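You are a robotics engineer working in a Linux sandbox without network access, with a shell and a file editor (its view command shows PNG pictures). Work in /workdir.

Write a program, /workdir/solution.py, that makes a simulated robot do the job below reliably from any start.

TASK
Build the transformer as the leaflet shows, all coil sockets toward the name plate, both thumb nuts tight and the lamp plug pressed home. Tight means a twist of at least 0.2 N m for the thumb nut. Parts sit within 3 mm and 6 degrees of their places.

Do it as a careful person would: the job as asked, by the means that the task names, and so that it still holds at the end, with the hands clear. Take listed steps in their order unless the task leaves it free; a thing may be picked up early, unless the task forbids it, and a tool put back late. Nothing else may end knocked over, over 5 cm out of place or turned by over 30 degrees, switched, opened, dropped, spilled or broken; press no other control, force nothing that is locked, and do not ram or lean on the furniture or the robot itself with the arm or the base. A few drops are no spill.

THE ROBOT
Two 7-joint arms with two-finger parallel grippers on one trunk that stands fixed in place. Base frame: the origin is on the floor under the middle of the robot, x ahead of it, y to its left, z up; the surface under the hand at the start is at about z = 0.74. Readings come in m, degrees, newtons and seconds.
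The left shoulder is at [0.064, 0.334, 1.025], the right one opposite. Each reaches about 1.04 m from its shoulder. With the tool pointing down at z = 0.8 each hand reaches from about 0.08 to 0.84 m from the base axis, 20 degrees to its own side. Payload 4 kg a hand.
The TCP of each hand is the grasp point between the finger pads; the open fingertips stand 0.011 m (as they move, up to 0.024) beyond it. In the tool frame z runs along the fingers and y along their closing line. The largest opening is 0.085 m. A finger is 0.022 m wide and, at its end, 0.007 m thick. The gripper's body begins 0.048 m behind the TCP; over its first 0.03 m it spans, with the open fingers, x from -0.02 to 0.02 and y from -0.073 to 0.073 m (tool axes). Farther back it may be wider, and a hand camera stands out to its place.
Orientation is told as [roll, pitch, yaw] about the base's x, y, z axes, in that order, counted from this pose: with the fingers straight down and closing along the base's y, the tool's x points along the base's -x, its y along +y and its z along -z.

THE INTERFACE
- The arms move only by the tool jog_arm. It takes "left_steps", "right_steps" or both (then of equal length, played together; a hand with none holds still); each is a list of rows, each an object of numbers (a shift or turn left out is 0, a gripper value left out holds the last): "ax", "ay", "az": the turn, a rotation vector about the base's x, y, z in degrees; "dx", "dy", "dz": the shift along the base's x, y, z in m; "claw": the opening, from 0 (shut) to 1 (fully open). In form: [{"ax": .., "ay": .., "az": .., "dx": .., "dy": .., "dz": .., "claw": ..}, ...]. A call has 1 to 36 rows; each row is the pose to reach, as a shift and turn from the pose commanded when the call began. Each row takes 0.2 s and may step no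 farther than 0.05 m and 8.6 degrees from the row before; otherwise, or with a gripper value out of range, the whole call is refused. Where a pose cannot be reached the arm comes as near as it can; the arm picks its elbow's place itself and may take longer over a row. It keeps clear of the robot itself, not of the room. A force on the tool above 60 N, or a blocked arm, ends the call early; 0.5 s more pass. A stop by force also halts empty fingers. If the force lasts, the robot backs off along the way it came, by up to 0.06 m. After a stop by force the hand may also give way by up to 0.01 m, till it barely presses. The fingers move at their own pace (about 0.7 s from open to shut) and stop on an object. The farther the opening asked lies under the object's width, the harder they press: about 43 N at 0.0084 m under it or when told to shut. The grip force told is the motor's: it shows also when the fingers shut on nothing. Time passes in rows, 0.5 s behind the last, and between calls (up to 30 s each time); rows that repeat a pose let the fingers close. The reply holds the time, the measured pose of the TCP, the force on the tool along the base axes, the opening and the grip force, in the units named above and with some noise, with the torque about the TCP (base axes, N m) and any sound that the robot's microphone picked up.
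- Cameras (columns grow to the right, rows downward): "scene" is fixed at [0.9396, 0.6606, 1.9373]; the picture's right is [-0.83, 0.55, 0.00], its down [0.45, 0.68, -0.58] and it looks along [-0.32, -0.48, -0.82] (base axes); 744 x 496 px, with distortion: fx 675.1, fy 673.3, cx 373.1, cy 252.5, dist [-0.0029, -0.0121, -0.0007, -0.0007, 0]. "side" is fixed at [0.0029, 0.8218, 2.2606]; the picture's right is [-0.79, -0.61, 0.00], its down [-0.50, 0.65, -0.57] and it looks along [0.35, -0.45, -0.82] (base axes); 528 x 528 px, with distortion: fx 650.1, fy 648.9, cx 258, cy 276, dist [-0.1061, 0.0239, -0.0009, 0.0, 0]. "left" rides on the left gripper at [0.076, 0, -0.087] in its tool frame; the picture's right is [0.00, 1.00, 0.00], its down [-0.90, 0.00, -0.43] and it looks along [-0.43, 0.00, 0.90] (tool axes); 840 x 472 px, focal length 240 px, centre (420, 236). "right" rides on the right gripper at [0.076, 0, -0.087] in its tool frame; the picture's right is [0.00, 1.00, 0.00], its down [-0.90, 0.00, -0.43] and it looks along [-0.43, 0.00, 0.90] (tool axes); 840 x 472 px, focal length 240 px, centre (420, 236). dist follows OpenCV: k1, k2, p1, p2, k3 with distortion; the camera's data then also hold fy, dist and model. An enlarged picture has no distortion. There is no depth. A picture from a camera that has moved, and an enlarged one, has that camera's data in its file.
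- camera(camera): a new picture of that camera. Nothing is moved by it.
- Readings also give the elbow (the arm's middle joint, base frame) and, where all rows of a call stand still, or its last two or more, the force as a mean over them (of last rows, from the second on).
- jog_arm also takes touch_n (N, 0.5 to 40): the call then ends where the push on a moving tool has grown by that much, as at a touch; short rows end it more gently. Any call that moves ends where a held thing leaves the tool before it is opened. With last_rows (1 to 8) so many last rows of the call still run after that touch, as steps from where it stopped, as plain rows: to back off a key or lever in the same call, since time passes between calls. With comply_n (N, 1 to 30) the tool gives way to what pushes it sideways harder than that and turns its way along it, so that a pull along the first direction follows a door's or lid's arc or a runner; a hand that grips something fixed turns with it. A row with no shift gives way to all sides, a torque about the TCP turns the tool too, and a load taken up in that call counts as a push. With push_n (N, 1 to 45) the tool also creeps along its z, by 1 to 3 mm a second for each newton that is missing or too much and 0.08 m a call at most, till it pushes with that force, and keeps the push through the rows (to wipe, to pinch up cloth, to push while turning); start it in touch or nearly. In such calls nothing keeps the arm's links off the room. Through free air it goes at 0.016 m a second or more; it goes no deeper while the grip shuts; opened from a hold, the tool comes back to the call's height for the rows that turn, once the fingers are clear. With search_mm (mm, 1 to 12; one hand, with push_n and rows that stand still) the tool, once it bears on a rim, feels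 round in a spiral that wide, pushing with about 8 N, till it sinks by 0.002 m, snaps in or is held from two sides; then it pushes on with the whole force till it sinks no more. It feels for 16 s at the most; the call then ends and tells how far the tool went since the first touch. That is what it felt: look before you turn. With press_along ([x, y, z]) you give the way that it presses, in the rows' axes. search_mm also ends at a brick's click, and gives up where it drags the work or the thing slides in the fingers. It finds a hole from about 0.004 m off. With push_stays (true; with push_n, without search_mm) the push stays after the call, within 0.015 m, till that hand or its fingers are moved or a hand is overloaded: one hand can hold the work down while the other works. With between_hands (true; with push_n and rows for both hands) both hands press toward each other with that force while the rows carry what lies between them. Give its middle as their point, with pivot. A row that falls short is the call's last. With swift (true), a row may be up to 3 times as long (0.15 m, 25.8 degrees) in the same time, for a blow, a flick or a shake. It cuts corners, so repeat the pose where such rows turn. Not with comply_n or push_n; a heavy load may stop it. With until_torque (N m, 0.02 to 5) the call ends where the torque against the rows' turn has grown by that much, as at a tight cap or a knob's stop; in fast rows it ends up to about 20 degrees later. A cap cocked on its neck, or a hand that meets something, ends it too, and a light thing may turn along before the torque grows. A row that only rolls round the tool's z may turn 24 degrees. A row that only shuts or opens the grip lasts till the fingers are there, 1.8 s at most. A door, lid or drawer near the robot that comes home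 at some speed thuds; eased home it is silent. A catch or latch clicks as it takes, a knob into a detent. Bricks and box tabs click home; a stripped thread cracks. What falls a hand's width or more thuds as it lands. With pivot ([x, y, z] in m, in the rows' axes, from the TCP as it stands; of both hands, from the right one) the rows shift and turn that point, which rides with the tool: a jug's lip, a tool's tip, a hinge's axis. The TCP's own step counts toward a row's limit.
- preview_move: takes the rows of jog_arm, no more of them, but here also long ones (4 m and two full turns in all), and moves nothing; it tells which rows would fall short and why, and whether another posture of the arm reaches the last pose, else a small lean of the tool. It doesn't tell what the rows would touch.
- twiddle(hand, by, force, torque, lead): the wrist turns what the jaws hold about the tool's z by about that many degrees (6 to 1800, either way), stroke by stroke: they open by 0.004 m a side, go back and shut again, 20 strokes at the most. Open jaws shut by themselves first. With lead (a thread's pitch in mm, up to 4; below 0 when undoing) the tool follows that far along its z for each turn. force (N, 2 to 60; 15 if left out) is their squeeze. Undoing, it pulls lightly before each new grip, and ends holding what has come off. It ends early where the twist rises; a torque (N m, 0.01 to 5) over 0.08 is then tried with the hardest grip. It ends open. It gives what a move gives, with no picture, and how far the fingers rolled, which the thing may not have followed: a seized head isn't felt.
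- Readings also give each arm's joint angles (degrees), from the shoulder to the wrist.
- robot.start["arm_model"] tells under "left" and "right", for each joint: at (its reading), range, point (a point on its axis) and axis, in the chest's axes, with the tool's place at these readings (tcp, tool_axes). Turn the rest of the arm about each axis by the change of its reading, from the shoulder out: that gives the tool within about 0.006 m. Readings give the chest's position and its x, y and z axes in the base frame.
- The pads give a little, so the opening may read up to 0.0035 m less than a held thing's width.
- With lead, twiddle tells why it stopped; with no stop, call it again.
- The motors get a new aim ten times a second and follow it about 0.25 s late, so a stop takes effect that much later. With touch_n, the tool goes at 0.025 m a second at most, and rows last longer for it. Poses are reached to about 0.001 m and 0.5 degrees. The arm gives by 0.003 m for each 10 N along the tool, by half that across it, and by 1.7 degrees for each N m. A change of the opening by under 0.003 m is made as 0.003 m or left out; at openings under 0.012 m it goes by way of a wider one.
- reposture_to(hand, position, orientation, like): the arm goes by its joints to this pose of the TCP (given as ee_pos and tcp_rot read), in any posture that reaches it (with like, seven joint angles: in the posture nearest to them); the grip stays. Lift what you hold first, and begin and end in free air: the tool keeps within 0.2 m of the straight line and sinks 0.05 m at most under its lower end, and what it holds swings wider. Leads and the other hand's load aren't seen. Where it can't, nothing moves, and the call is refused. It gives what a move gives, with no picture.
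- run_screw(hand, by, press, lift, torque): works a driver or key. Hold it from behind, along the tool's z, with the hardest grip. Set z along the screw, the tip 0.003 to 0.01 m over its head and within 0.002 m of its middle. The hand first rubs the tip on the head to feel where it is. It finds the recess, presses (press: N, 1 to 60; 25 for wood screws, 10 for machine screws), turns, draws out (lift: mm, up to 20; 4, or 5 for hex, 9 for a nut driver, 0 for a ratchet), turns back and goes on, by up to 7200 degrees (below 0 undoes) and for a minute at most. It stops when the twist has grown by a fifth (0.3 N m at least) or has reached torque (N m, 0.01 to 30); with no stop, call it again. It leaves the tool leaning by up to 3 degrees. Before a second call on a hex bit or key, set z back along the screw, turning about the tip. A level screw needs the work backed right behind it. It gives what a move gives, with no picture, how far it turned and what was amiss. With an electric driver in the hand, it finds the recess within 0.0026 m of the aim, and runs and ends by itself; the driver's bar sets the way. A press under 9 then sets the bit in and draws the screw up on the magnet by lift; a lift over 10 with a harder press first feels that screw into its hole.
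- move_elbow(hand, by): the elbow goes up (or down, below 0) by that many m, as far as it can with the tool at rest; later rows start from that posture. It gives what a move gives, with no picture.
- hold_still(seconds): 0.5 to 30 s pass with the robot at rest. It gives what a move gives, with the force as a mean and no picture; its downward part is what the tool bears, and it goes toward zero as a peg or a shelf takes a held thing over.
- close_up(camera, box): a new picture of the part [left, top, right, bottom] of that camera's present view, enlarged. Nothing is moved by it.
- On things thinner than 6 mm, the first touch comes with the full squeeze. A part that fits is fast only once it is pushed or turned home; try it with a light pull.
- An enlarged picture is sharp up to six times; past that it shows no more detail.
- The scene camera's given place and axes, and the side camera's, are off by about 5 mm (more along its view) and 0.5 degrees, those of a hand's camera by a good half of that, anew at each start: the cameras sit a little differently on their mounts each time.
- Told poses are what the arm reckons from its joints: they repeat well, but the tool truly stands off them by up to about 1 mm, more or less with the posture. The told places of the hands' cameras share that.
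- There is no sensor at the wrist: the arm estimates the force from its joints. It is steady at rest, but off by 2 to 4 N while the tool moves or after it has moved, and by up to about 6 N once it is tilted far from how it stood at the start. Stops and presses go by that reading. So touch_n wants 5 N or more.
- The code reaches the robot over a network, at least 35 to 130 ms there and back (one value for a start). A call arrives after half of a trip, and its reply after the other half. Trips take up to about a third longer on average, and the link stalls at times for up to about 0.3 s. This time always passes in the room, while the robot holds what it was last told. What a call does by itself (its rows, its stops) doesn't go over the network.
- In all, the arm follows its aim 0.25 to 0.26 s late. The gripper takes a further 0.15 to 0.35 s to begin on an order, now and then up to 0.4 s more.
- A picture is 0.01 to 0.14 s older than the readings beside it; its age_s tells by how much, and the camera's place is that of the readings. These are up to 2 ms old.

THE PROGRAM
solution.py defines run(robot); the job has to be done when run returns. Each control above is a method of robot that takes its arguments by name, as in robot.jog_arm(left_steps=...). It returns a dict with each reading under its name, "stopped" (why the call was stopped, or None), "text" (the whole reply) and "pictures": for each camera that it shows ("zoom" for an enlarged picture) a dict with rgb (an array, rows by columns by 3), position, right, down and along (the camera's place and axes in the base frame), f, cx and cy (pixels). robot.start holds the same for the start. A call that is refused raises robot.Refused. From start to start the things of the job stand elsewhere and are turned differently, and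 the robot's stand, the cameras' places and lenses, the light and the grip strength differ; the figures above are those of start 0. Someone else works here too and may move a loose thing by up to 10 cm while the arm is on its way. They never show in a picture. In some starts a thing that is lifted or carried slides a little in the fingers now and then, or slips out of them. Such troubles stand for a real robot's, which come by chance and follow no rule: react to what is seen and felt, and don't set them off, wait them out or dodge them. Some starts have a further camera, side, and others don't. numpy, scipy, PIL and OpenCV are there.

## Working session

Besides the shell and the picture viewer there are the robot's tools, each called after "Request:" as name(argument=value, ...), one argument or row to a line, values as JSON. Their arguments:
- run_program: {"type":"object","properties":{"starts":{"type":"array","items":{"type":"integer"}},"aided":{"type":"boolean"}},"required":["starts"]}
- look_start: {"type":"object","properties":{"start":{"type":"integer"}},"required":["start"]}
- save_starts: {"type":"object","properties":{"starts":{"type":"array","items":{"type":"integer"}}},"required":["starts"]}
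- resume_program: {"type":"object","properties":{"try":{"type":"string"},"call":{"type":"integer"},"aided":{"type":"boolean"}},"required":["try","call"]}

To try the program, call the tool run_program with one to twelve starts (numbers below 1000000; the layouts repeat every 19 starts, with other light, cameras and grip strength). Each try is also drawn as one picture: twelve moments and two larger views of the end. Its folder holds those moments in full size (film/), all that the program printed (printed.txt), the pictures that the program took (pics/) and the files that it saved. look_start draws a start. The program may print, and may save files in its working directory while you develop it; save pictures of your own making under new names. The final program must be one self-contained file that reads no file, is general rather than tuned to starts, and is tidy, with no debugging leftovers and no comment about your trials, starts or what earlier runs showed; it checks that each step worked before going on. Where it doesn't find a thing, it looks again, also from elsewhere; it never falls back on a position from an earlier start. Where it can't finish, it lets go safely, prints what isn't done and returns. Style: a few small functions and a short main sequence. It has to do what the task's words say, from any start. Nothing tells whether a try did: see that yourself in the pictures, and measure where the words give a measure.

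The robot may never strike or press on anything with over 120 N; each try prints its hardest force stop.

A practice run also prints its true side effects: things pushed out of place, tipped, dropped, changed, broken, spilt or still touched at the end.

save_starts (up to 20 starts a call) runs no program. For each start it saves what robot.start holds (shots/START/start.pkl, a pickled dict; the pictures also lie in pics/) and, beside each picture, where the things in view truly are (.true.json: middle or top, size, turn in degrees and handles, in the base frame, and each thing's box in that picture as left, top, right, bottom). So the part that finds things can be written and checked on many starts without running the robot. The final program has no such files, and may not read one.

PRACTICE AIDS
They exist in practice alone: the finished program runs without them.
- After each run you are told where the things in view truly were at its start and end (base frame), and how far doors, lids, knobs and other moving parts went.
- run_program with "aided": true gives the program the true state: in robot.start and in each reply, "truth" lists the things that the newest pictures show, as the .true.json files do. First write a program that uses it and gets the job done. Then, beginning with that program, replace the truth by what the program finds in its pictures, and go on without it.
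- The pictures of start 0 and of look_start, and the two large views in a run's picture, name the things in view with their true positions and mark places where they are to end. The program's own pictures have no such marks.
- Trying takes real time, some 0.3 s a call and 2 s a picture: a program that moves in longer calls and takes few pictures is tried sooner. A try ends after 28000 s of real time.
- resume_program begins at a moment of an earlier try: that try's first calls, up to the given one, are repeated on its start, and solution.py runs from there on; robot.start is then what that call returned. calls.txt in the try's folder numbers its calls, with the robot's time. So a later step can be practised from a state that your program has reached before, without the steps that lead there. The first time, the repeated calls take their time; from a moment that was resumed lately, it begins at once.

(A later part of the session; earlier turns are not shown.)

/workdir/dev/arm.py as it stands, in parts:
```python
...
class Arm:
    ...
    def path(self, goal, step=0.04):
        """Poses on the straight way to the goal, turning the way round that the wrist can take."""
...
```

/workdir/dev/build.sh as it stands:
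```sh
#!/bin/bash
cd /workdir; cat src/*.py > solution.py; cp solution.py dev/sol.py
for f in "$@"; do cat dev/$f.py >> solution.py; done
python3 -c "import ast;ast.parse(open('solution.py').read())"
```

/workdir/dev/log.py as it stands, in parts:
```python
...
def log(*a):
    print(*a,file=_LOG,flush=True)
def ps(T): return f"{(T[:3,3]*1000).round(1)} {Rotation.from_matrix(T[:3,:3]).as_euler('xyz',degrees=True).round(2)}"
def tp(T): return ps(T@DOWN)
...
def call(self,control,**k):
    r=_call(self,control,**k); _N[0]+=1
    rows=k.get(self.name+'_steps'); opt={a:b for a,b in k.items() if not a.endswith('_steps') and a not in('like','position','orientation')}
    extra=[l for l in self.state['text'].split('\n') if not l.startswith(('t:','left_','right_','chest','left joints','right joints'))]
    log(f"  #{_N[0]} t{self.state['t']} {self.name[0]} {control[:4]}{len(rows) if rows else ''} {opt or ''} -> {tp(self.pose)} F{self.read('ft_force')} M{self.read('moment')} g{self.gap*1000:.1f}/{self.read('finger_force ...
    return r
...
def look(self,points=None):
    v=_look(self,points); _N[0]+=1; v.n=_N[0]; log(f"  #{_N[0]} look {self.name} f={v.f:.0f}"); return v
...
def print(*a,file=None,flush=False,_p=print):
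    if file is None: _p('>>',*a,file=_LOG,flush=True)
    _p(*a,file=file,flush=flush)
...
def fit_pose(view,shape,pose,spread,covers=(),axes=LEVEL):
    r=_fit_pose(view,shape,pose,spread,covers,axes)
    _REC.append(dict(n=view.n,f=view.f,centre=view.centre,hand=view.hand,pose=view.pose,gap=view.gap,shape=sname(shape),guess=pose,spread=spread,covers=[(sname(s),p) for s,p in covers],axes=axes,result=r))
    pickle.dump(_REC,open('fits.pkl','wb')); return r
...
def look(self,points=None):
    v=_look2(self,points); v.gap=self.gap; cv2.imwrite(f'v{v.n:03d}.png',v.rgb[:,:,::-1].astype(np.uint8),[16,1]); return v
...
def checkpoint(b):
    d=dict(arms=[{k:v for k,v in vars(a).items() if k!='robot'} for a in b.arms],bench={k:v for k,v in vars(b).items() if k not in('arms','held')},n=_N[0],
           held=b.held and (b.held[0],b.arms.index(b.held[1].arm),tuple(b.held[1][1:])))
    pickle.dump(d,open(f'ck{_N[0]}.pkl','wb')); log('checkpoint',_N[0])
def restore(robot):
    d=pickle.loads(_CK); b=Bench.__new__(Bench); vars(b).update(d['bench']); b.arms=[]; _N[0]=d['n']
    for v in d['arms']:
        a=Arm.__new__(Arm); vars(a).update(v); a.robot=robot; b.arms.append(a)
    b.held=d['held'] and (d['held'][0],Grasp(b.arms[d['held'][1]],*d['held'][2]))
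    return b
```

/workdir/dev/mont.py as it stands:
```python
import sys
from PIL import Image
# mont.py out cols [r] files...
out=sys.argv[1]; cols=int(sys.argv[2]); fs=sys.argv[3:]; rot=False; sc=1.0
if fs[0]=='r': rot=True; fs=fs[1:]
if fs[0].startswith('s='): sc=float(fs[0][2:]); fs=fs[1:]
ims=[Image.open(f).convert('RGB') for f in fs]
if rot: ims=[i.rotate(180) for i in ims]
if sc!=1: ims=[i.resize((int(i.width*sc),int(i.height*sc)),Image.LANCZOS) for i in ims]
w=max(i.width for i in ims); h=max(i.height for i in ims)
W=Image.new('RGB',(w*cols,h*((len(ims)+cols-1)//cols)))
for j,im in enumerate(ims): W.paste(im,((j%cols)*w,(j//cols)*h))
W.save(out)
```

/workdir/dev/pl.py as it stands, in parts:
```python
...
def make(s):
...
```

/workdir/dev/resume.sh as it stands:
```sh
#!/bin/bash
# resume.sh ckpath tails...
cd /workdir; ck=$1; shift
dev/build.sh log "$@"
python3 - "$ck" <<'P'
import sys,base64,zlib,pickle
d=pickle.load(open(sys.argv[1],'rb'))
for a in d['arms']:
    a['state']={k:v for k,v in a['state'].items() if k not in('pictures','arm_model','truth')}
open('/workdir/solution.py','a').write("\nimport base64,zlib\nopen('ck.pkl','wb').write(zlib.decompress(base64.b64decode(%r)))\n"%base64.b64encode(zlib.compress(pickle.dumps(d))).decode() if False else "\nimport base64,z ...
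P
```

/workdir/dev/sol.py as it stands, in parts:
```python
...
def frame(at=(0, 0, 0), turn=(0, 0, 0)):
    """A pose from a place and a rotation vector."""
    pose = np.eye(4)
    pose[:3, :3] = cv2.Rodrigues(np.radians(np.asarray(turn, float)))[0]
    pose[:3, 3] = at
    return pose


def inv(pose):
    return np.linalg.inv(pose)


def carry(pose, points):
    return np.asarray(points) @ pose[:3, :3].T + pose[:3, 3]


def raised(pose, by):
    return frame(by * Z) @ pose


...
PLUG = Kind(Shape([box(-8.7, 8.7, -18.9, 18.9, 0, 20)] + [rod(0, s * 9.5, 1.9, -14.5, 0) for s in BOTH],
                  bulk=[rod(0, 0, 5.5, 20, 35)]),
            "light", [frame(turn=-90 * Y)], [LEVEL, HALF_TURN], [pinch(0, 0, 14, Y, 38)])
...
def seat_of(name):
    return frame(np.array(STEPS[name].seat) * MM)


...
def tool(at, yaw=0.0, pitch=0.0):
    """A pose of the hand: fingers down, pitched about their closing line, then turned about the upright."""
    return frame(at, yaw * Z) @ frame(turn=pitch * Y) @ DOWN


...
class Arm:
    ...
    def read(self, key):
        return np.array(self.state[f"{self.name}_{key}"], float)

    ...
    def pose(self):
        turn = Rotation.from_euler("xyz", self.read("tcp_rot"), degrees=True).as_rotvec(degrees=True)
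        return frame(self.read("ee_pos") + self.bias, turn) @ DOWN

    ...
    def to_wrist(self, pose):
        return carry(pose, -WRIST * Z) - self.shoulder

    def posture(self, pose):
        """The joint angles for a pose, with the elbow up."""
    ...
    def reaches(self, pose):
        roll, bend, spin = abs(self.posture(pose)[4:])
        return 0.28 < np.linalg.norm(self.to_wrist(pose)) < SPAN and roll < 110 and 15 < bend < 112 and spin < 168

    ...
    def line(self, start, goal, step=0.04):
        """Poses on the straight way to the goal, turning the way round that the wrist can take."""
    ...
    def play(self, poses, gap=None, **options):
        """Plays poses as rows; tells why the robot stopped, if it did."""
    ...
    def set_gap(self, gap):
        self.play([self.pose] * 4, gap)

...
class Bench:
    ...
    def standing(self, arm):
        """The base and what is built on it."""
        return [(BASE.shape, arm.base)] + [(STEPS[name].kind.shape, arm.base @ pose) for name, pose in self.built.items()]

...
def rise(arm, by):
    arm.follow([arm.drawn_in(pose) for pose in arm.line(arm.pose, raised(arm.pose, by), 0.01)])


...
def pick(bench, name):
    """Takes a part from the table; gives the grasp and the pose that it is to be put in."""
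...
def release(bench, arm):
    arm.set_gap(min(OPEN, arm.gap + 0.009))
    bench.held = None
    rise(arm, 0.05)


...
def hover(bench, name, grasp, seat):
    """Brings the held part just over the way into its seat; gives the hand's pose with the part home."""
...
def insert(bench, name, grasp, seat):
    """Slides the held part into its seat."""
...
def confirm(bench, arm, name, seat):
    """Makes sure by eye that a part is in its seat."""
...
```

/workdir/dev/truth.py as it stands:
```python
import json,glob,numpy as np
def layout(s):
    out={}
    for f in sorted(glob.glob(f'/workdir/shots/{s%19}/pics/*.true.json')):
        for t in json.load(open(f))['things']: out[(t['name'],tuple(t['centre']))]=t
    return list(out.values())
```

```bash
cd /workdir && python3 - <<'EOF'
s=open('/workdir/dev/log.py').read()
s=s.replace("a.robot=robot; b.arms.append(a)","a.robot=robot; b.arms.append(a)\n        if a.name+'_ee_pos' in robot.start: a.state=robot.start")
s=s.replace("*extra)\n","*[e[:150] for e in extra],'|S' if r else '')\n")
open('/workdir/dev/log.py','w').write(s)
EOF
cat > dev/t_nut.py <<'EOF'
def run(robot):
    b=restore(robot); _N[0]=238; arm=b.arms[0]; log(robot.start['stopped'], list(robot.start))
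    b.held=None; b.built['left nut']=seat_of('left nut')
    arm.set_gap(0.015); arm.call('hold_still',seconds=1)
    for i in range(4):
        arm.play([arm.pose@frame(turn=0.5*Z)]*4)
    arm.set_gap(0.04); arm.call('hold_still',seconds=1)
    arm.call('twiddle',hand=arm.name,by=90,lead=1.0,torque=0.5)
    arm.call('twiddle',hand=arm.name,by=90,lead=1.0,torque=0.5)
    rise(arm,0.05)
    name='right nut'
    grasp,seat=pick(b,name); arm=grasp.arm
    at=hover(b,name,grasp,seat); log('home',tp(at))
    off=frame((0.0025,0.001,0))@at
    arm.play(arm.line(arm.pose,raised(off,0.004),0.0015)+[raised(off,0.004)]*2,touch_n=7)
    log('above home',(arm.pose[2,3]-at[2,3])*1000)
    arm.play([arm.pose]*3,push_n=8,search_mm=4,press_along=[0,0,-1]); log(arm.state['text'])
    log('above home',(arm.pose[2,3]-at[2,3])*1000)
    for i in range(3):
        t=time.time(); r=arm.call('twiddle',hand=arm.name,by=1500,lead=1.0,torque=0.35); log(r,time.time()-t)
        log('above home',(arm.pose[2,3]-at[2,3])*1000)
        if r: break
    b.held=None; rise(arm,0.05); confirm(b,arm,name,seat); log(ps(b.built[name])); checkpoint(b)
    name='lamp plug'
    grasp,seat=pick(b,name); arm=grasp.arm
    at=hover(b,name,grasp,seat); log('home',tp(at)); checkpoint(b)
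    def see():
        v=arm.look(carry(seat,PLUG.shape.skin*2-[0,0,0.01]))
        p,q=fit_pose(v,PLUG.shape,arm.pose@b.held[1].hold,(2,2,4,1,3,1),b.standing(arm)); log('plug',ps(inv(arm.base)@p))
    arm.play(arm.line(arm.pose,raised(at,0.004),0.0015)+[raised(at,0.004)]*2,touch_n=10)
    log('above home',(arm.pose[2,3]-at[2,3])*1000); see()
    for f in (10,20,30):
        arm.play([arm.pose]*12,push_n=f,press_along=[0,0,-1]); log('above home',(arm.pose[2,3]-at[2,3])*1000); see()
    release(b,arm); confirm(b,arm,name,seat); log(ps(b.built[name]))
EOF
dev/resume.sh runs/013_start0/ck229.pkl t_nut
```

```text
(no output)
```

Request:
resume_program(
  try="013_start0",
  call=238,
)

```text
start 0: the program crashed; ended at 808 s after 54 calls; force stops 0; side effects: none; picture: runs/014_start0/film.png
truly, at the start (base frame, m): horseshoe core middle [0.739, 0.243, 0.776], turned -174.0 degrees; red coil middle [0.715, 0.154, 0.764], turned 140.0 degrees; green coil middle [0.755, 0.05, 0.752], turned 74.0 degrees; yellow coil middle [0.597, -0.187, 0.752], turned 168.0 degrees; iron yoke middle [0.522, 0.334, 0.75], turned 81.0 degrees; clamp bar middle [0.448, 0.048, 0.745], turned -152.0 degrees; thumb nut middle [0.613, 0.269, 0.747], turned -151.0 degrees; thumb nut middle [0.608, -0.269, 0.747], turned 101.0 degrees; lamp plug middle [0.437, -0.134, 0.749], turned -129.0 degrees; blue resistor middle [0.537, 0.607, 0.765], turned -90.0 degrees; white link plug middle [0.599, 0.607, 0.765], turned -90.0 degrees
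truly, at the end (base frame, m): 
Traceback (most recent call last):
  File "solution.py", line 1120, in run
    release(b,arm); confirm(b,arm,name,seat); log(ps(b.built[name]))
    ~~~~~~~^^^^^^^
  File "solution.py", line 925, in release
    rise(arm, 0.05)
    ~~~~^^^^^^^^^^^
  File "solution.py", line 887, in rise
    arm.follow([arm.drawn_in(pose) for pose in arm.line(arm.pose, raised(arm.pose, by), 0.01)])
    ~~~~~~~~~~^^^^^^^^^^^^^^^^^^^^^^^^^^^^^^^^^^^^^^^^^^^^^^^^^^^^^^^^^^^^^^^^^^^^^^^^^^^^^^^^^
  File "solution.py", line 598, in follow
    raise Setback(f"the {self.name} hand didn't get through: {stopped or 'it fell short'}")
<run_path>.Setback: the right hand didn't get through: it fell short
```

```bash
cd /workdir && cut -c1-420 runs/014_start0/log.txt
```

```text
the jaws are shut, and hold nothing ['stopped', 'text', 't', 'left_ee_pos', 'left_tcp_rot', 'left_ft_force', 'left_mean force', 'left_moment', 'left_finger_gap', 'left_finger_force', 'left_joint angles', 'left_elbow', 'right_ee_pos', 'right_tcp_rot', 'right_ft_force', 'right_mean force', 'right_moment', 'right_finger_gap', 'right_finger_force', 'right_joint angles', 'right_elbow', 'chest position', 'chest axes', 'fin
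  #239 t512.5 l jog_4  -> [627.5 131.6 850. ] [  0.   -0.9 130.2] F[-1.4  1.   1.1] M[-0.18 -0.2   0.06] g14.9/0.0 
  #240 t514.1 l hold {'seconds': 1} -> [627.5 131.6 850. ] [  0.   -1.  130.2] F[-1.4  1.1  1.1] M[-0.19 -0.2   0.04] g14.9/0.0 
  #241 t515.4 l jog_4  -> [627.6 131.6 850. ] [  0.   -0.9 129.7] F[-1.5  1.4  0.9] M[-0.27 -0.21  0.01] g14.9/0.0 
  #242 t516.8 l jog_4  -> [627.6 131.6 850. ] [  0.   -0.9 129.2] F[-1.3  0.9  0.4] M[-0.16 -0.22 -0.02] g14.9/0.0 
  #243 t518.1 l jog_4  -> [627.6 131.6 850.1] [  0.   -0.9 128.7] F[-1.7  0.9  0.3] M[-0.17 -0.24  0.01] g14.9/0.0 
  #244 t519.5 l jog_4  -> [627.6 131.6 850.1] [  0.   -0.9 128.2] F[-1.5  0.8  0. ] M[-0.19 -0.22  0.03] g14.9/0.0 
  #245 t521.5 l jog_4  -> [627.6 131.5 850.1] [  0.   -0.9 128.2] F[-1.5  0.8  0. ] M[-0.21 -0.22  0.04] g40.0/0.1 
  #246 t523.0 l hold {'seconds': 1} -> [627.6 131.6 850.1] [  0.   -0.9 128.2] F[-1.5  0.8  0. ] M[-0.2  -0.21  0.05] g40.0/0.1 
  #247 t525.7 l twid {'hand': 'left', 'by': 90, 'lead': 1.0, 'torque': 0.5} -> [627.6 131.5 850.1] [  0.   -0.9 128.2] F[-1.5  0.8  0. ] M[-0.2  -0.23  0.04] g0.0/34.3 fingers rolled: 0.0 strokes: 0 stopped: the jaws are shut, and hold nothing |S
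  #248 t527.7 l twid {'hand': 'left', 'by': 90, 'lead': 1.0, 'torque': 0.5} -> [627.6 131.5 850.1] [  0.   -0.9 128.2] F[-1.5  0.8  0.1] M[-0.21 -0.23  0.03] g0.0/34.1 fingers rolled: 0.0 strokes: 0 stopped: the jaws are shut, and hold nothing |S
  #249 t530.1 l jog_9  -> [626.9 131.5 899.7] [  0.   -0.9 128.2] F[0.4 0.2 0.1] M[-0.02  0.13  0.05] g0.0/34.6 
   plan right nut at [ 608.1 -269.3  738.5] [0. 0. 0.]: right w26 [ 608.1 -269.3  765.6] [   0.   -0. -170.] -> [635.2 -92.3 880.4] [   0.01   -0.   -150.11] 0.1s
  #250 t536.4 l jog_22  -> [ 300.5  499.8 1050.2] [ -0.1   0.1 179.9] F[ 0.1  0.8 -0.3] M[-0.18  0.    0.04] g85.2/0.0 
  #251 t537.1 l jog_1  -> [ 300.5  499.8 1050.2] [ -0.1   0.1 179.9] F[ 0.1  0.7 -0.3] M[-0.16  0.02  0.02] g85.2/0.1 
  #252 t541.7 r jog_20  -> [ 607.5 -269.2  835.1] [  -0.1    0.1 -170. ] F[ 1.2 -1.1 -0.6] M[ 0.08  0.13 -0.06] g85.2/0.1 
  #253 look right f=1436
     fit NUT q=0.72 x=[-0.36  0.13  0.27  0.01 -0.02  5.03] n=121 0.0s
     fit NUT q=0.72 x=[-0.36  0.13  0.27  0.01 -0.02  5.03] n=121 0.0s
     fit NUT q=0.72 x=[-0.36  0.13  0.27  0.01 -0.02  5.03] n=121 0.0s
     fit NUT q=0.72 x=[-0.36  0.13  0.27  0.01 -0.02  5.03] n=121 0.0s
   plan right nut at [ 607.8 -269.1  738.8] [ 0.01 -0.02  5.03]: right w26 [ 607.8 -269.1  765.8] [   0.     -0.   -164.97] -> [635.2 -92.3 880.4] [   0.01   -0.03 -150.11] 0.1s
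  #254 t544.7 r jog_7  -> [ 608.3 -268.7  801. ] [   0.2   -0.3 -165.1] F[ 0.7 -1.2 -1.8] M[ 0.15  0.06 -0.1 ] g44.4/0.1 
  #255 t547.9 r jog_13 {'touch_n': 8} -> [ 608.1 -269.3  765.5] [  -0.1    0.  -165.1] F[ 1.4 -0.3 -0.6] M[-0.02  0.15 -0.09] g44.4/0.1 
  #256 t549.9 r jog_4  -> [ 608.2 -269.4  765.8] [  -0.1   -0.  -164.6] F[ 1.1 -0.6  0.1] M[ 0.05  0.08 -0.06] g26.0/38.3 
  #257 look right f=1436
     fit NUT q=0.87 x=[ 0.95 -0.06 -2.51 -0.11  1.78 -0.01] n=121 0.0s
  #258 t551.8 r jog_6  -> [ 607.8 -269.   790.7] [  -0.1   -0.  -164.6] F[ 0.4 -1.4 -1.6] M[ 0.16  0.04 -0.04] g26.0/38.9 
  #259 t555.0 r jog_13  -> [635.4 -92.9 920. ] [  -0.1   -1.5 -150.4] F[ 0.3 -0.9 -1.2] M[ 0.05 -0.11  0.04] g26.0/38.6 
  #260 look right f=689
     fit NUT q=0.89 x=[-0.24  0.07  0.33 -0.14 -0.12  0.  ] n=121 0.0s
     fit BASE+CORE+RED+GREEN+YELLOW+YOKE+BAR+NUT q=0.65 x=[ 0.29  0.17  1.04 -0.21 -0.13 -0.21] n=903 0.3s
  #261 t557.2 r jog_6  -> [634.4 -92.2 898. ] [  -0.1   -1.5 -150.4] F[ 1.1 -1.4 -1.3] M[ 0.16  0.22 -0.14] g26.0/39.2 
home [634.7 -91.8 879.6] [   0.01   -1.68 -150.33]
  #262 t560.0 r jog_12 {'touch_n': 7} -> [635.8 -91.5 885.5] [   0.2   -2.3 -150.5] F[ 0.8 -1.4 -1.3] M[ 0.17  0.17 -0.17] g26.0/39.0 stopped in row 11 (right hand): the force on the tool changed by as much as was asked; the commanded pose now lies on the row's line, as far along as  |S
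above home 5.924021265451329
  #263 t577.1 r jog_3 {'push_n': 8, 'search_mm': 4, 'press_along': [0, 0, -1]} -> [635.  -91.5 884.6] [   0.6   -1.3 -146.5] F[-1.3 -4.6  7.8] M[-0.03  0.21 -0.12] g25.6/38.5 the right tool went since the first touch: [-0.0004, 0.0, -0.0012] 
t: 577.1
left_ee_pos: [0.3012, 0.4992, 1.0503]
left_tcp_rot: [-0.1, 0.1, 179.9]
left_ft_force: [0.1, 0.4, 0.4]
left_mean force: [0.12, 0.41, 0.36]
left_moment: [-0.1, 0.02, -0.01]
left_finger_gap: 0.0852
left_finger_force: 0.0
left_joint angles: [-9.8, -2.0, 24.7, 107.6, 1.0, 74.0, 34.3]
left_elbow: [0.047, 0.334, 1.445]
right_ee_pos: [0.6354, -0.0912, 0.8846]
right_tcp_rot: [0.6, -1.3, -146.5]
right_ft_force: [-1.3, -4.6, 7.8]
right_mean force: [1.03, -1.07, 6.85]
right_moment: [-0.03, 0.21, -0.12]
right_finger_gap: 0.0256
right_finger_force: 38.5
right_joint angles: [12.4, 54.3, -26.7, 55.0, 22.9, 76.3, -1.4]
right_elbow: [0.3932, -0.263, 1.2731]
right joints allow a turn about the tool's z of: [200.0, -190.0]
the right tool went since the first touch: [-0.0004, 0.0, -0.0012]
chest position: [-0.0001, -0.0001, 1.0247]
chest axes: [[1.0, 0.0, 0.0003], [0.0, 1.0, 0.0001], [-0.0003, -0.0001, 1.0]]
above home 5.024021265451428
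  #264 t641.3 r twid {'hand': 'right', 'by': 1500, 'lead': 1.0, 'torque': 0.35} -> [635.3 -91.7 881.7] [-0.5  1.5 33.1] F[ 1.  -1.4 -2.4] M[0.13 0.1  0.04] g37.9/0.1 fingers rolled: 900.0 strokes: 6 
None 61.11927676200867
above home 2.1240212654514146
  #265 t701.7 r twid {'hand': 'right', 'by': 1500, 'lead': 1.0, 'torque': 0.35} -> [635.2 -92.2 879.2] [ 0.6  1.5 32.9] F[ 0.8 -0.2 -2. ] M[-0.05  0.   -0.24] g37.9/0.0 fingers rolled: 720.0 strokes: 5 
None 54.6268355846405
above home -0.37597873454864317
  #266 t755.9 r twid {'hand': 'right', 'by': 1500, 'lead': 1.0, 'torque': 0.35} -> [634.9 -91.8 878.4] [ 1.  -0.  90.7] F[ 0.8 -1.6 -0.4] M[ 0.16 -0.06 -0.15] g37.9/0.1 fingers rolled: 511.0 strokes: 5 stopped: the twist at the wrist rose to the torque asked for |S
the twist at the wrist rose to the torque asked for 59.06001687049866
above home -1.175978734548666
  #267 t758.3 r jog_9  -> [635.1 -92.2 928.6] [ 1.  -0.  90.7] F[ 0.9 -0.1  0.2] M[-0.06  0.15 -0.03] g37.9/0.1 
  #268 t760.2 r jog_4  -> [635.1 -92.2 928.5] [ 1.   0.1 90.7] F[ 1.  -0.1  0.1] M[-0.02  0.16 -0.02] g85.2/0.0 
  #269 look right f=767
     fit NUT q=0.80 x=[-0.06  0.03  0.87 -0.54 -0.52  2.43] n=124 0.0s
     fit BASE+CORE+RED+GREEN+YELLOW+YOKE+BAR+NUT q=0.43 x=[-0.17  0.9   0.09 -0.08 -0.15  0.01] n=924 0.2s
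[  0.5 -83.1 114.7] [-0.55 -0.19 22.43]
checkpoint 269
   plan lamp plug at [ 426.2 -130.1  747.2] [142.5 -90.    0. ]: right w38 [ 445.7 -145.   763.2] [  0.  -45.  142.5] -> [579.3 -45.2 843.9] [  0.01  45.   179.9 ] 0.0s
  #270 t764.6 r jog_17  -> [ 445.3 -144.8  833.2] [  0.  -44.9 142.4] F[ 0.3 -0.8 -2.1] M[ 0.15  0.04 -0.33] g85.2/0.0 
  #271 look right f=1051
     fit PLUG q=0.49 x=[ 2.21  2.76  0.43  0.05  0.04 -1.19] n=139 0.0s
     fit PLUG q=0.18 x=[-4.02  9.7  -0.04 -0.    0.    0.69] n=178 0.0s
     fit PLUG q=0.64 x=[ 1.55  3.3   0.37 -0.01 -0.01 -1.45] n=221 0.0s
     fit PLUG q=0.18 x=[-4.03  9.65 -0.02  0.    0.01 -0.76] n=174 0.0s
   plan lamp plug at [ 443.9 -139.4  747.6] [-166.47  -89.98  127.53]: right w38 [ 424.8 -124.   763.2] [  0.    45.   141.05] -> [579.7 -45.2 843.9] [ -0.01 -45.02  -0.11] 0.0s
  #272 t768.9 r jog_17  -> [ 424.7 -124.2  832.9] [  0.2  44.7 141.1] F[ 1.4 -1.1 -2.4] M[ 0.03 -0.15  0.09] g85.2/0.1 
  #273 look right f=1030
     fit PLUG q=0.63 x=[ 1.94 -0.45 -0.14  0.01 -0.01  0.38] n=176 0.0s
     fit PLUG q=0.17 x=[ 9.09 -6.1  -0.04 -0.    0.    0.37] n=177 0.0s
     fit PLUG q=0.38 x=[ 2.3  -0.8  -0.05 -0.01 -0.02  0.42] n=225 0.0s
     fit PLUG q=0.17 x=[ 9.4  -5.71 -0.05 -0.    0.    0.29] n=177 0.0s
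   plan lamp plug at [ 445.8 -139.8  747.5] [160.87 -89.97 160.56]: right w38 [ 426.7 -124.5  763.2] [ -0.    45.   141.43] -> [579.5 -45.2 843.9] [ -0.01 -45.03  -0.09] 0.0s
  #274 t771.6 r jog_7  -> [ 427.2 -124.5  798.7] [  0.1  45.2 141.5] F[ 0.9 -0.9 -0.9] M[-0.01  0.05  0.15] g56.4/0.0 
  #275 t774.7 r jog_13 {'touch_n': 8} -> [ 426.1 -124.3  763.2] [  0.1  45.2 141.5] F[ 3.1 -0.7 -2.4] M[ 0.06  0.21 -0.05] g56.4/0.0 
  #276 t776.9 r jog_4  -> [ 426.2 -123.7  764.4] [ -0.1  45.2 141.4] F[ 3.4  0.1 -0.1] M[-0.09  0.13 -0.22] g37.9/40.2 
  #277 look right f=953
     fit PLUG q=0.73 x=[-0.84 -0.29  2.02 -0.3  -0.35 -0.13] n=153 0.0s
  #278 t778.8 r jog_6  -> [ 426.5 -124.4  787.8] [  0.1  45.2 141.5] F[ 1.9 -1.2 -3.6] M[-0.22 -0.28  0.05] g37.9/40.4 
  #279 t784.0 r jog_22  -> [515.8 -76.7 872.6] [ -0.3  -8.5 -89.2] F[ 0.5 -1.8 -1.4] M[ 0.15 -0.12 -0.06] g37.9/40.2 
  #280 t787.9 r jog_17  -> [577.4 -45.  890.4] [ -0.1 -44.9  -0.5] F[ 2.5 -0.6 -1.6] M[ 0.05 -0.01  0.01] g37.9/40.1 
  #281 look right f=535
     fit PLUG q=0.58 x=[ 1.38  0.35 -1.01  0.15 -3.05  0.05] n=172 0.0s
     fit BASE+CORE+RED+GREEN+YELLOW+YOKE+BAR+NUT+NUT q=0.50 x=[-0.44  1.78  1.77  0.03 -0.14 -0.05] n=1603 0.3s
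  #282 t790.3 r jog_6  -> [579.  -43.2 867.8] [  0.3 -42.1  -0.6] F[ 1.3 -0.7  0. ] M[0.03 0.08 0.11] g37.9/40.3 
home [579.4 -43.5 847.6] [ -0.03 -41.77  -0.3 ]
checkpoint 282
  #283 t793.4 r jog_13 {'touch_n': 10} -> [580.8 -43.1 856.5] [ -0.4 -42.    0.1] F[ 2.4 -1.7  6.3] M[-0.02  0.16  0.22] g37.9/40.4 
above home 8.949056317908877
  #284 look right f=559
     fit PLUG q=0.70 x=[ 4.09 -0.19 -0.62  0.1  -0.42  1.28] n=124 0.0s
plug [-35.  -33.1  90. ] [   0.14    0.79 -178.62]
  #285 t796.7 r jog_12 {'push_n': 10, 'press_along': [0, 0, -1]} -> [580.4 -43.1 855.7] [ -0.4 -42.3   0.2] F[ 2.4 -1.5  9.7] M[-0.03  0.12  0.26] g37.9/40.6 
above home 8.149056317908855
  #286 look right f=558
     fit PLUG q=0.68 x=[ 4.89 -0.05 -0.67  0.06 -0.95  0.77] n=123 0.0s
plug [-34.3 -33.   89.3] [   0.19    1.62 -179.03]
  #287 t799.8 r jog_12 {'push_n': 20, 'press_along': [0, 0, -1]} -> [580.5 -42.7 853.9] [ -0.2 -42.9  -0.1] F[-2.3 -3.2 20.1] M[0.02 0.06 0.1 ] g37.9/40.6 
above home 6.34905631790883
  #288 look right f=551
     fit PLUG q=0.70 x=[ 2.74  0.09 -0.54 -0.12 -0.72 -0.04] n=134 0.0s
plug [-36.1 -32.4  87.8] [  0.21   1.99 180.  ]
  #289 t802.9 r jog_12 {'push_n': 30, 'press_along': [0, 0, -1]} -> [581.  -42.2 852. ] [  0.  -43.7  -0.5] F[-3.8 -5.4 30. ] M[ 0.05 -0.21  0.1 ] g37.9/40.6 
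above home 4.449056317908817
  #290 look right f=540
     fit PLUG q=0.76 x=[ 2.8  -0.42  0.22 -0.04 -3.21 -0.31] n=130 0.0s
plug [-34.8 -32.4  86.9] [ -0.04   5.28 179.46]
  #291 t805.9 r jog_4  -> [581.1 -42.4 852.8] [ -0.1 -43.8  -0.5] F[ 2.6 -1.3 -1.4] M[0.09 0.04 0.28] g46.8/0.1 
  #292 t808.2 r jog_9  -> [579.9 -43.3 881. ] [ -0.2 -41.6  -0.3] F[ 1.9 -1.  -1.3] M[-0.2   0.16  0.01] g46.8/0.1 
```

```bash
cd /workdir && sed -n '215,242p' runs/014_start0/calls.txt | tr '\n' ';'; echo; sed -n '215,242p' runs/013_start0/calls.txt | tr '\n' ';'; python3 dev/mont.py /tmp/m.png 2 runs/014_start0/f{273,277,281,284,290}_PLUG.jpg runs/014_start0/f281_YELLOW.jpg
```

```text
215 474.1 s jog_arm;216 475.9 s jog_arm;217 478.2 s jog_arm;218 480.4 s jog_arm;219 480.5 s close_up;220 484.2 s jog_arm;221 484.2 s close_up;222 487.2 s jog_arm;223 490.3 s jog_arm;224 492.3 s jog_arm;225 492.3 s close_up;226 494.2 s jog_arm;227 496.4 s jog_arm;228 496.4 s close_up;229 498.6 s jog_arm;230 501.5 s jog_arm;231 501.6 s close_up;232 504.1 s twiddle;233 504.1 s close_up;234 506.3 s twiddle;235 506.4 s close_up;236 508.5 s twiddle;237 508.6 s close_up;238 510.8 s twiddle;239 512.5 s jog_arm;240 514.1 s hold_still;241 515.4 s jog_arm;242 516.8 s jog_arm;
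215 474.1 s jog_arm;216 475.9 s jog_arm;217 478.2 s jog_arm;218 480.4 s jog_arm;219 480.5 s close_up;220 484.2 s jog_arm;221 484.2 s close_up;222 487.2 s jog_arm;223 490.3 s jog_arm;224 492.3 s jog_arm;225 492.3 s close_up;226 494.2 s jog_arm;227 497.6 s jog_arm;228 497.6 s close_up;229 499.8 s jog_arm;230 502.7 s jog_arm;231 502.8 s close_up;232 563.7 s twiddle;233 563.8 s close_up;234 624.8 s twiddle;235 624.8 s close_up;236 686.2 s twiddle;237 686.3 s close_up;238 699.0 s twiddle;239 699.1 s close_up;
```

View /tmp/m.png

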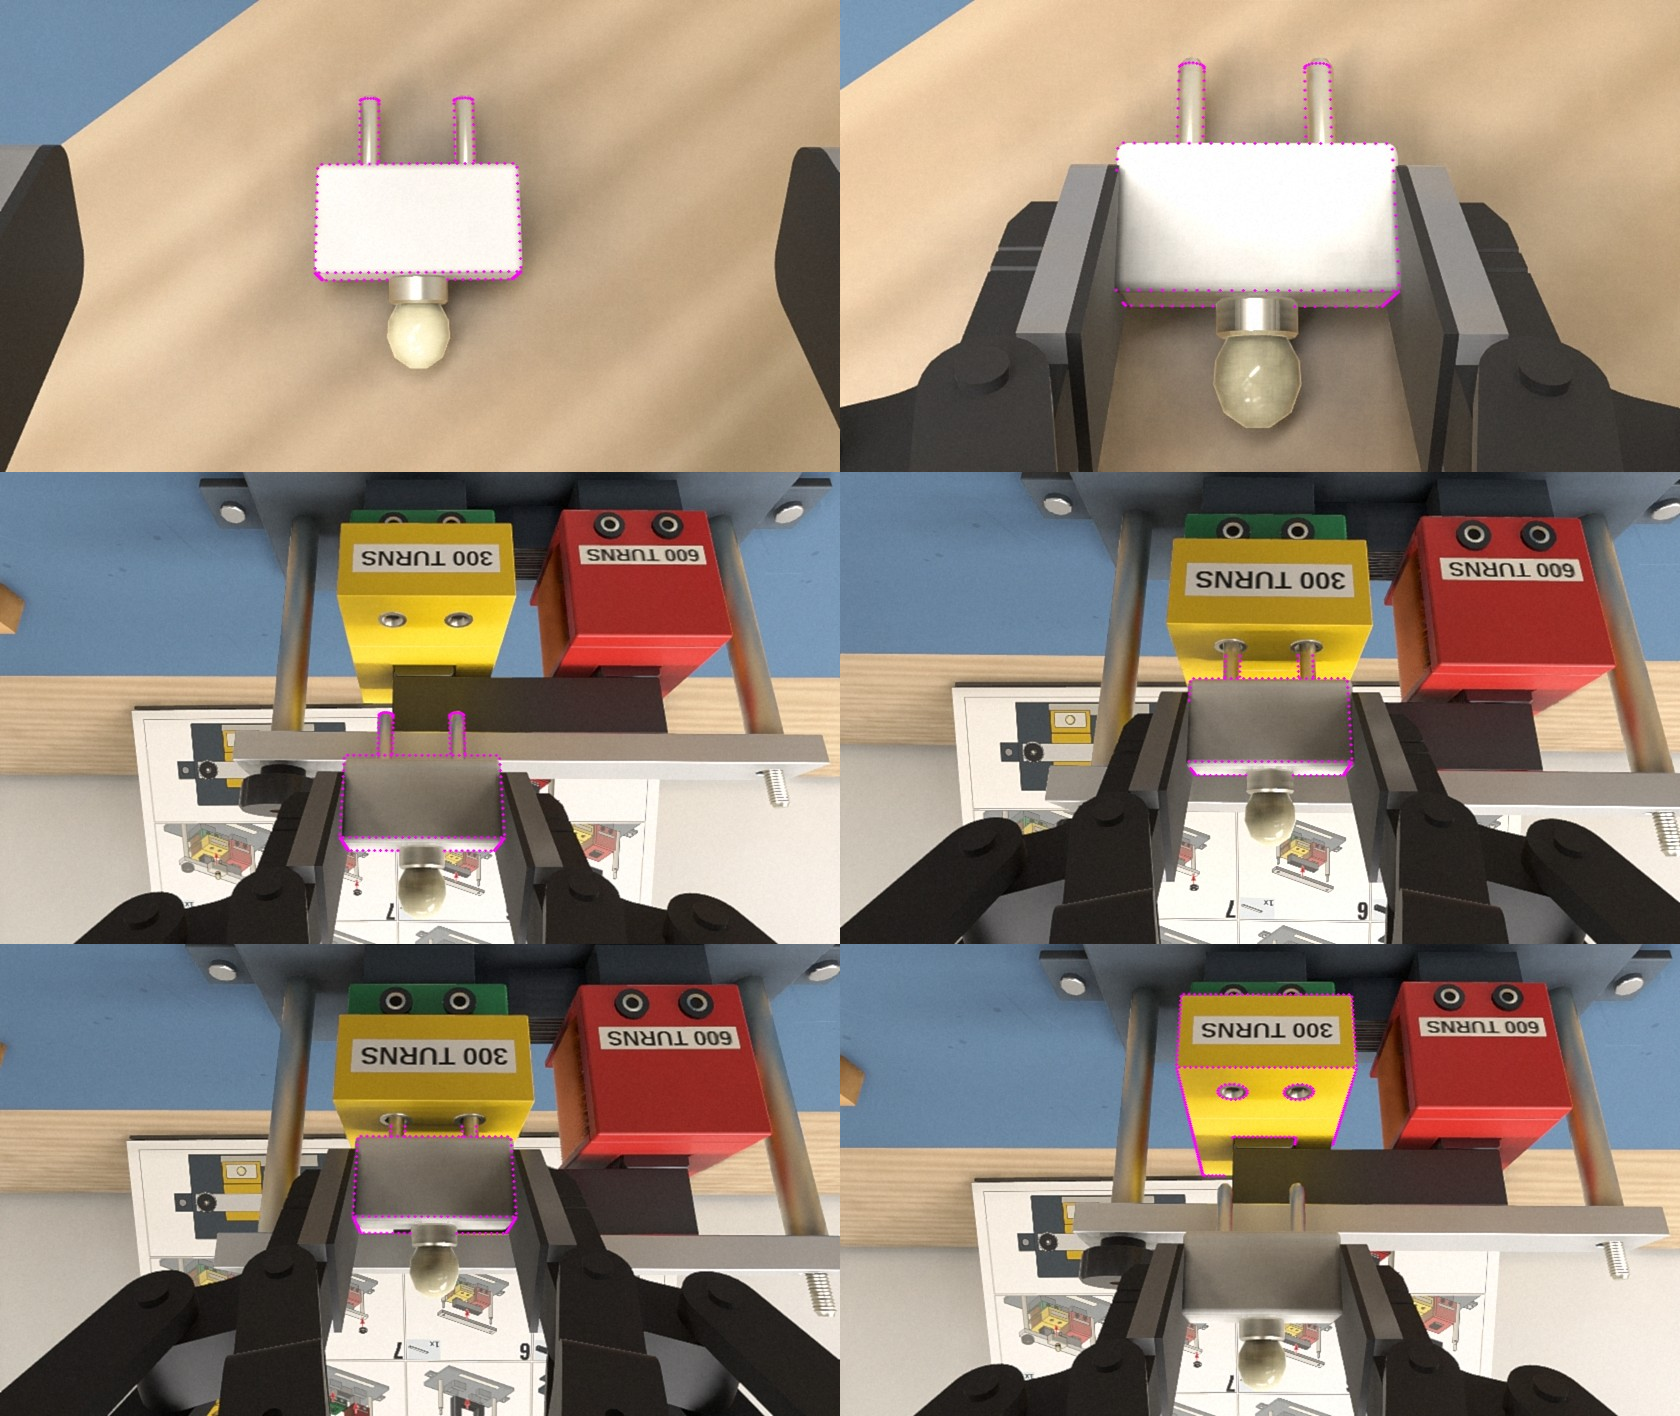

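View /workdir/runs/014_start0/film.png

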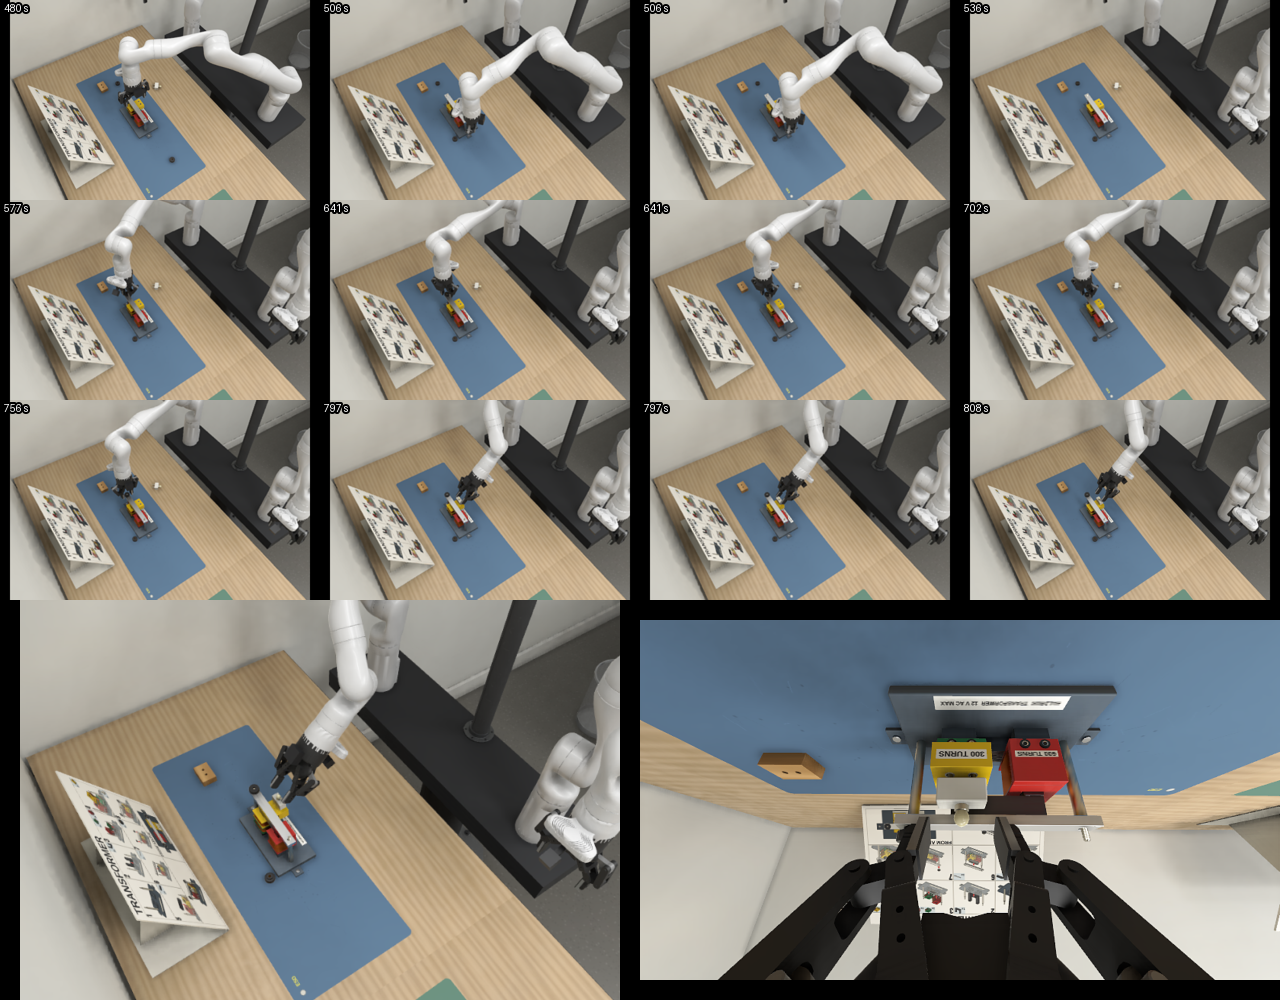

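```bash
cd /workdir
python3 - <<'EOF'
import sys; sys.path.insert(0,'/workdir/dev')
from pl import *
b=make(0); a=b.arms[1]
for z,p in ((852,-43.8),(881,-41.6),(890,-44.9),(902,-43.8)):
    T=tool((.58,-.043,z/1000),0,p); print(z,a.posture(T),a.reaches(T),np.linalg.norm(a.to_wrist(T))*1000)
print([ (k,a.state['arm_model']['right'][k]) for k in ('range',)])
EOF
python3 - <<'EOF'
from PIL import Image
im=Image.open('/workdir/runs/014_start0/film/'+sorted(__import__('os').listdir('/workdir/runs/014_start0/film'))[-1]); print(im.size, sorted(__import__('os').listdir('/workdir/runs/014_start0/film')))
EOF
```

```text
852 [ 44.  40.   0. 111. 100.  29.  44.] True 425.53856953256314
881 [ 43.  36.   0. 109.  84.  27.  61.] True 437.74189359731963
890 [ 44.  35.   0. 111.  92.  29.  53.] True 427.884509125928
902 [ 44.  34.   0. 109.  85.  29.  61.] True 434.3403656344462
[('range', [[-175.0, 175.0], [-126.0, 126.0], [-175.0, 175.0], [2.0, 145.0], [-175.0, 175.0], [-117.0, 117.0], [-175.0, 175.0]])]
(640, 400) ['00_480s.png', '01_506s.png', '02_506s.png', '03_536s.png', '04_577s.png', '05_641s.png', '06_641s.png', '07_702s.png', '08_756s.png', '09_797s.png', '10_797s.png', '11_808s.png']
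```

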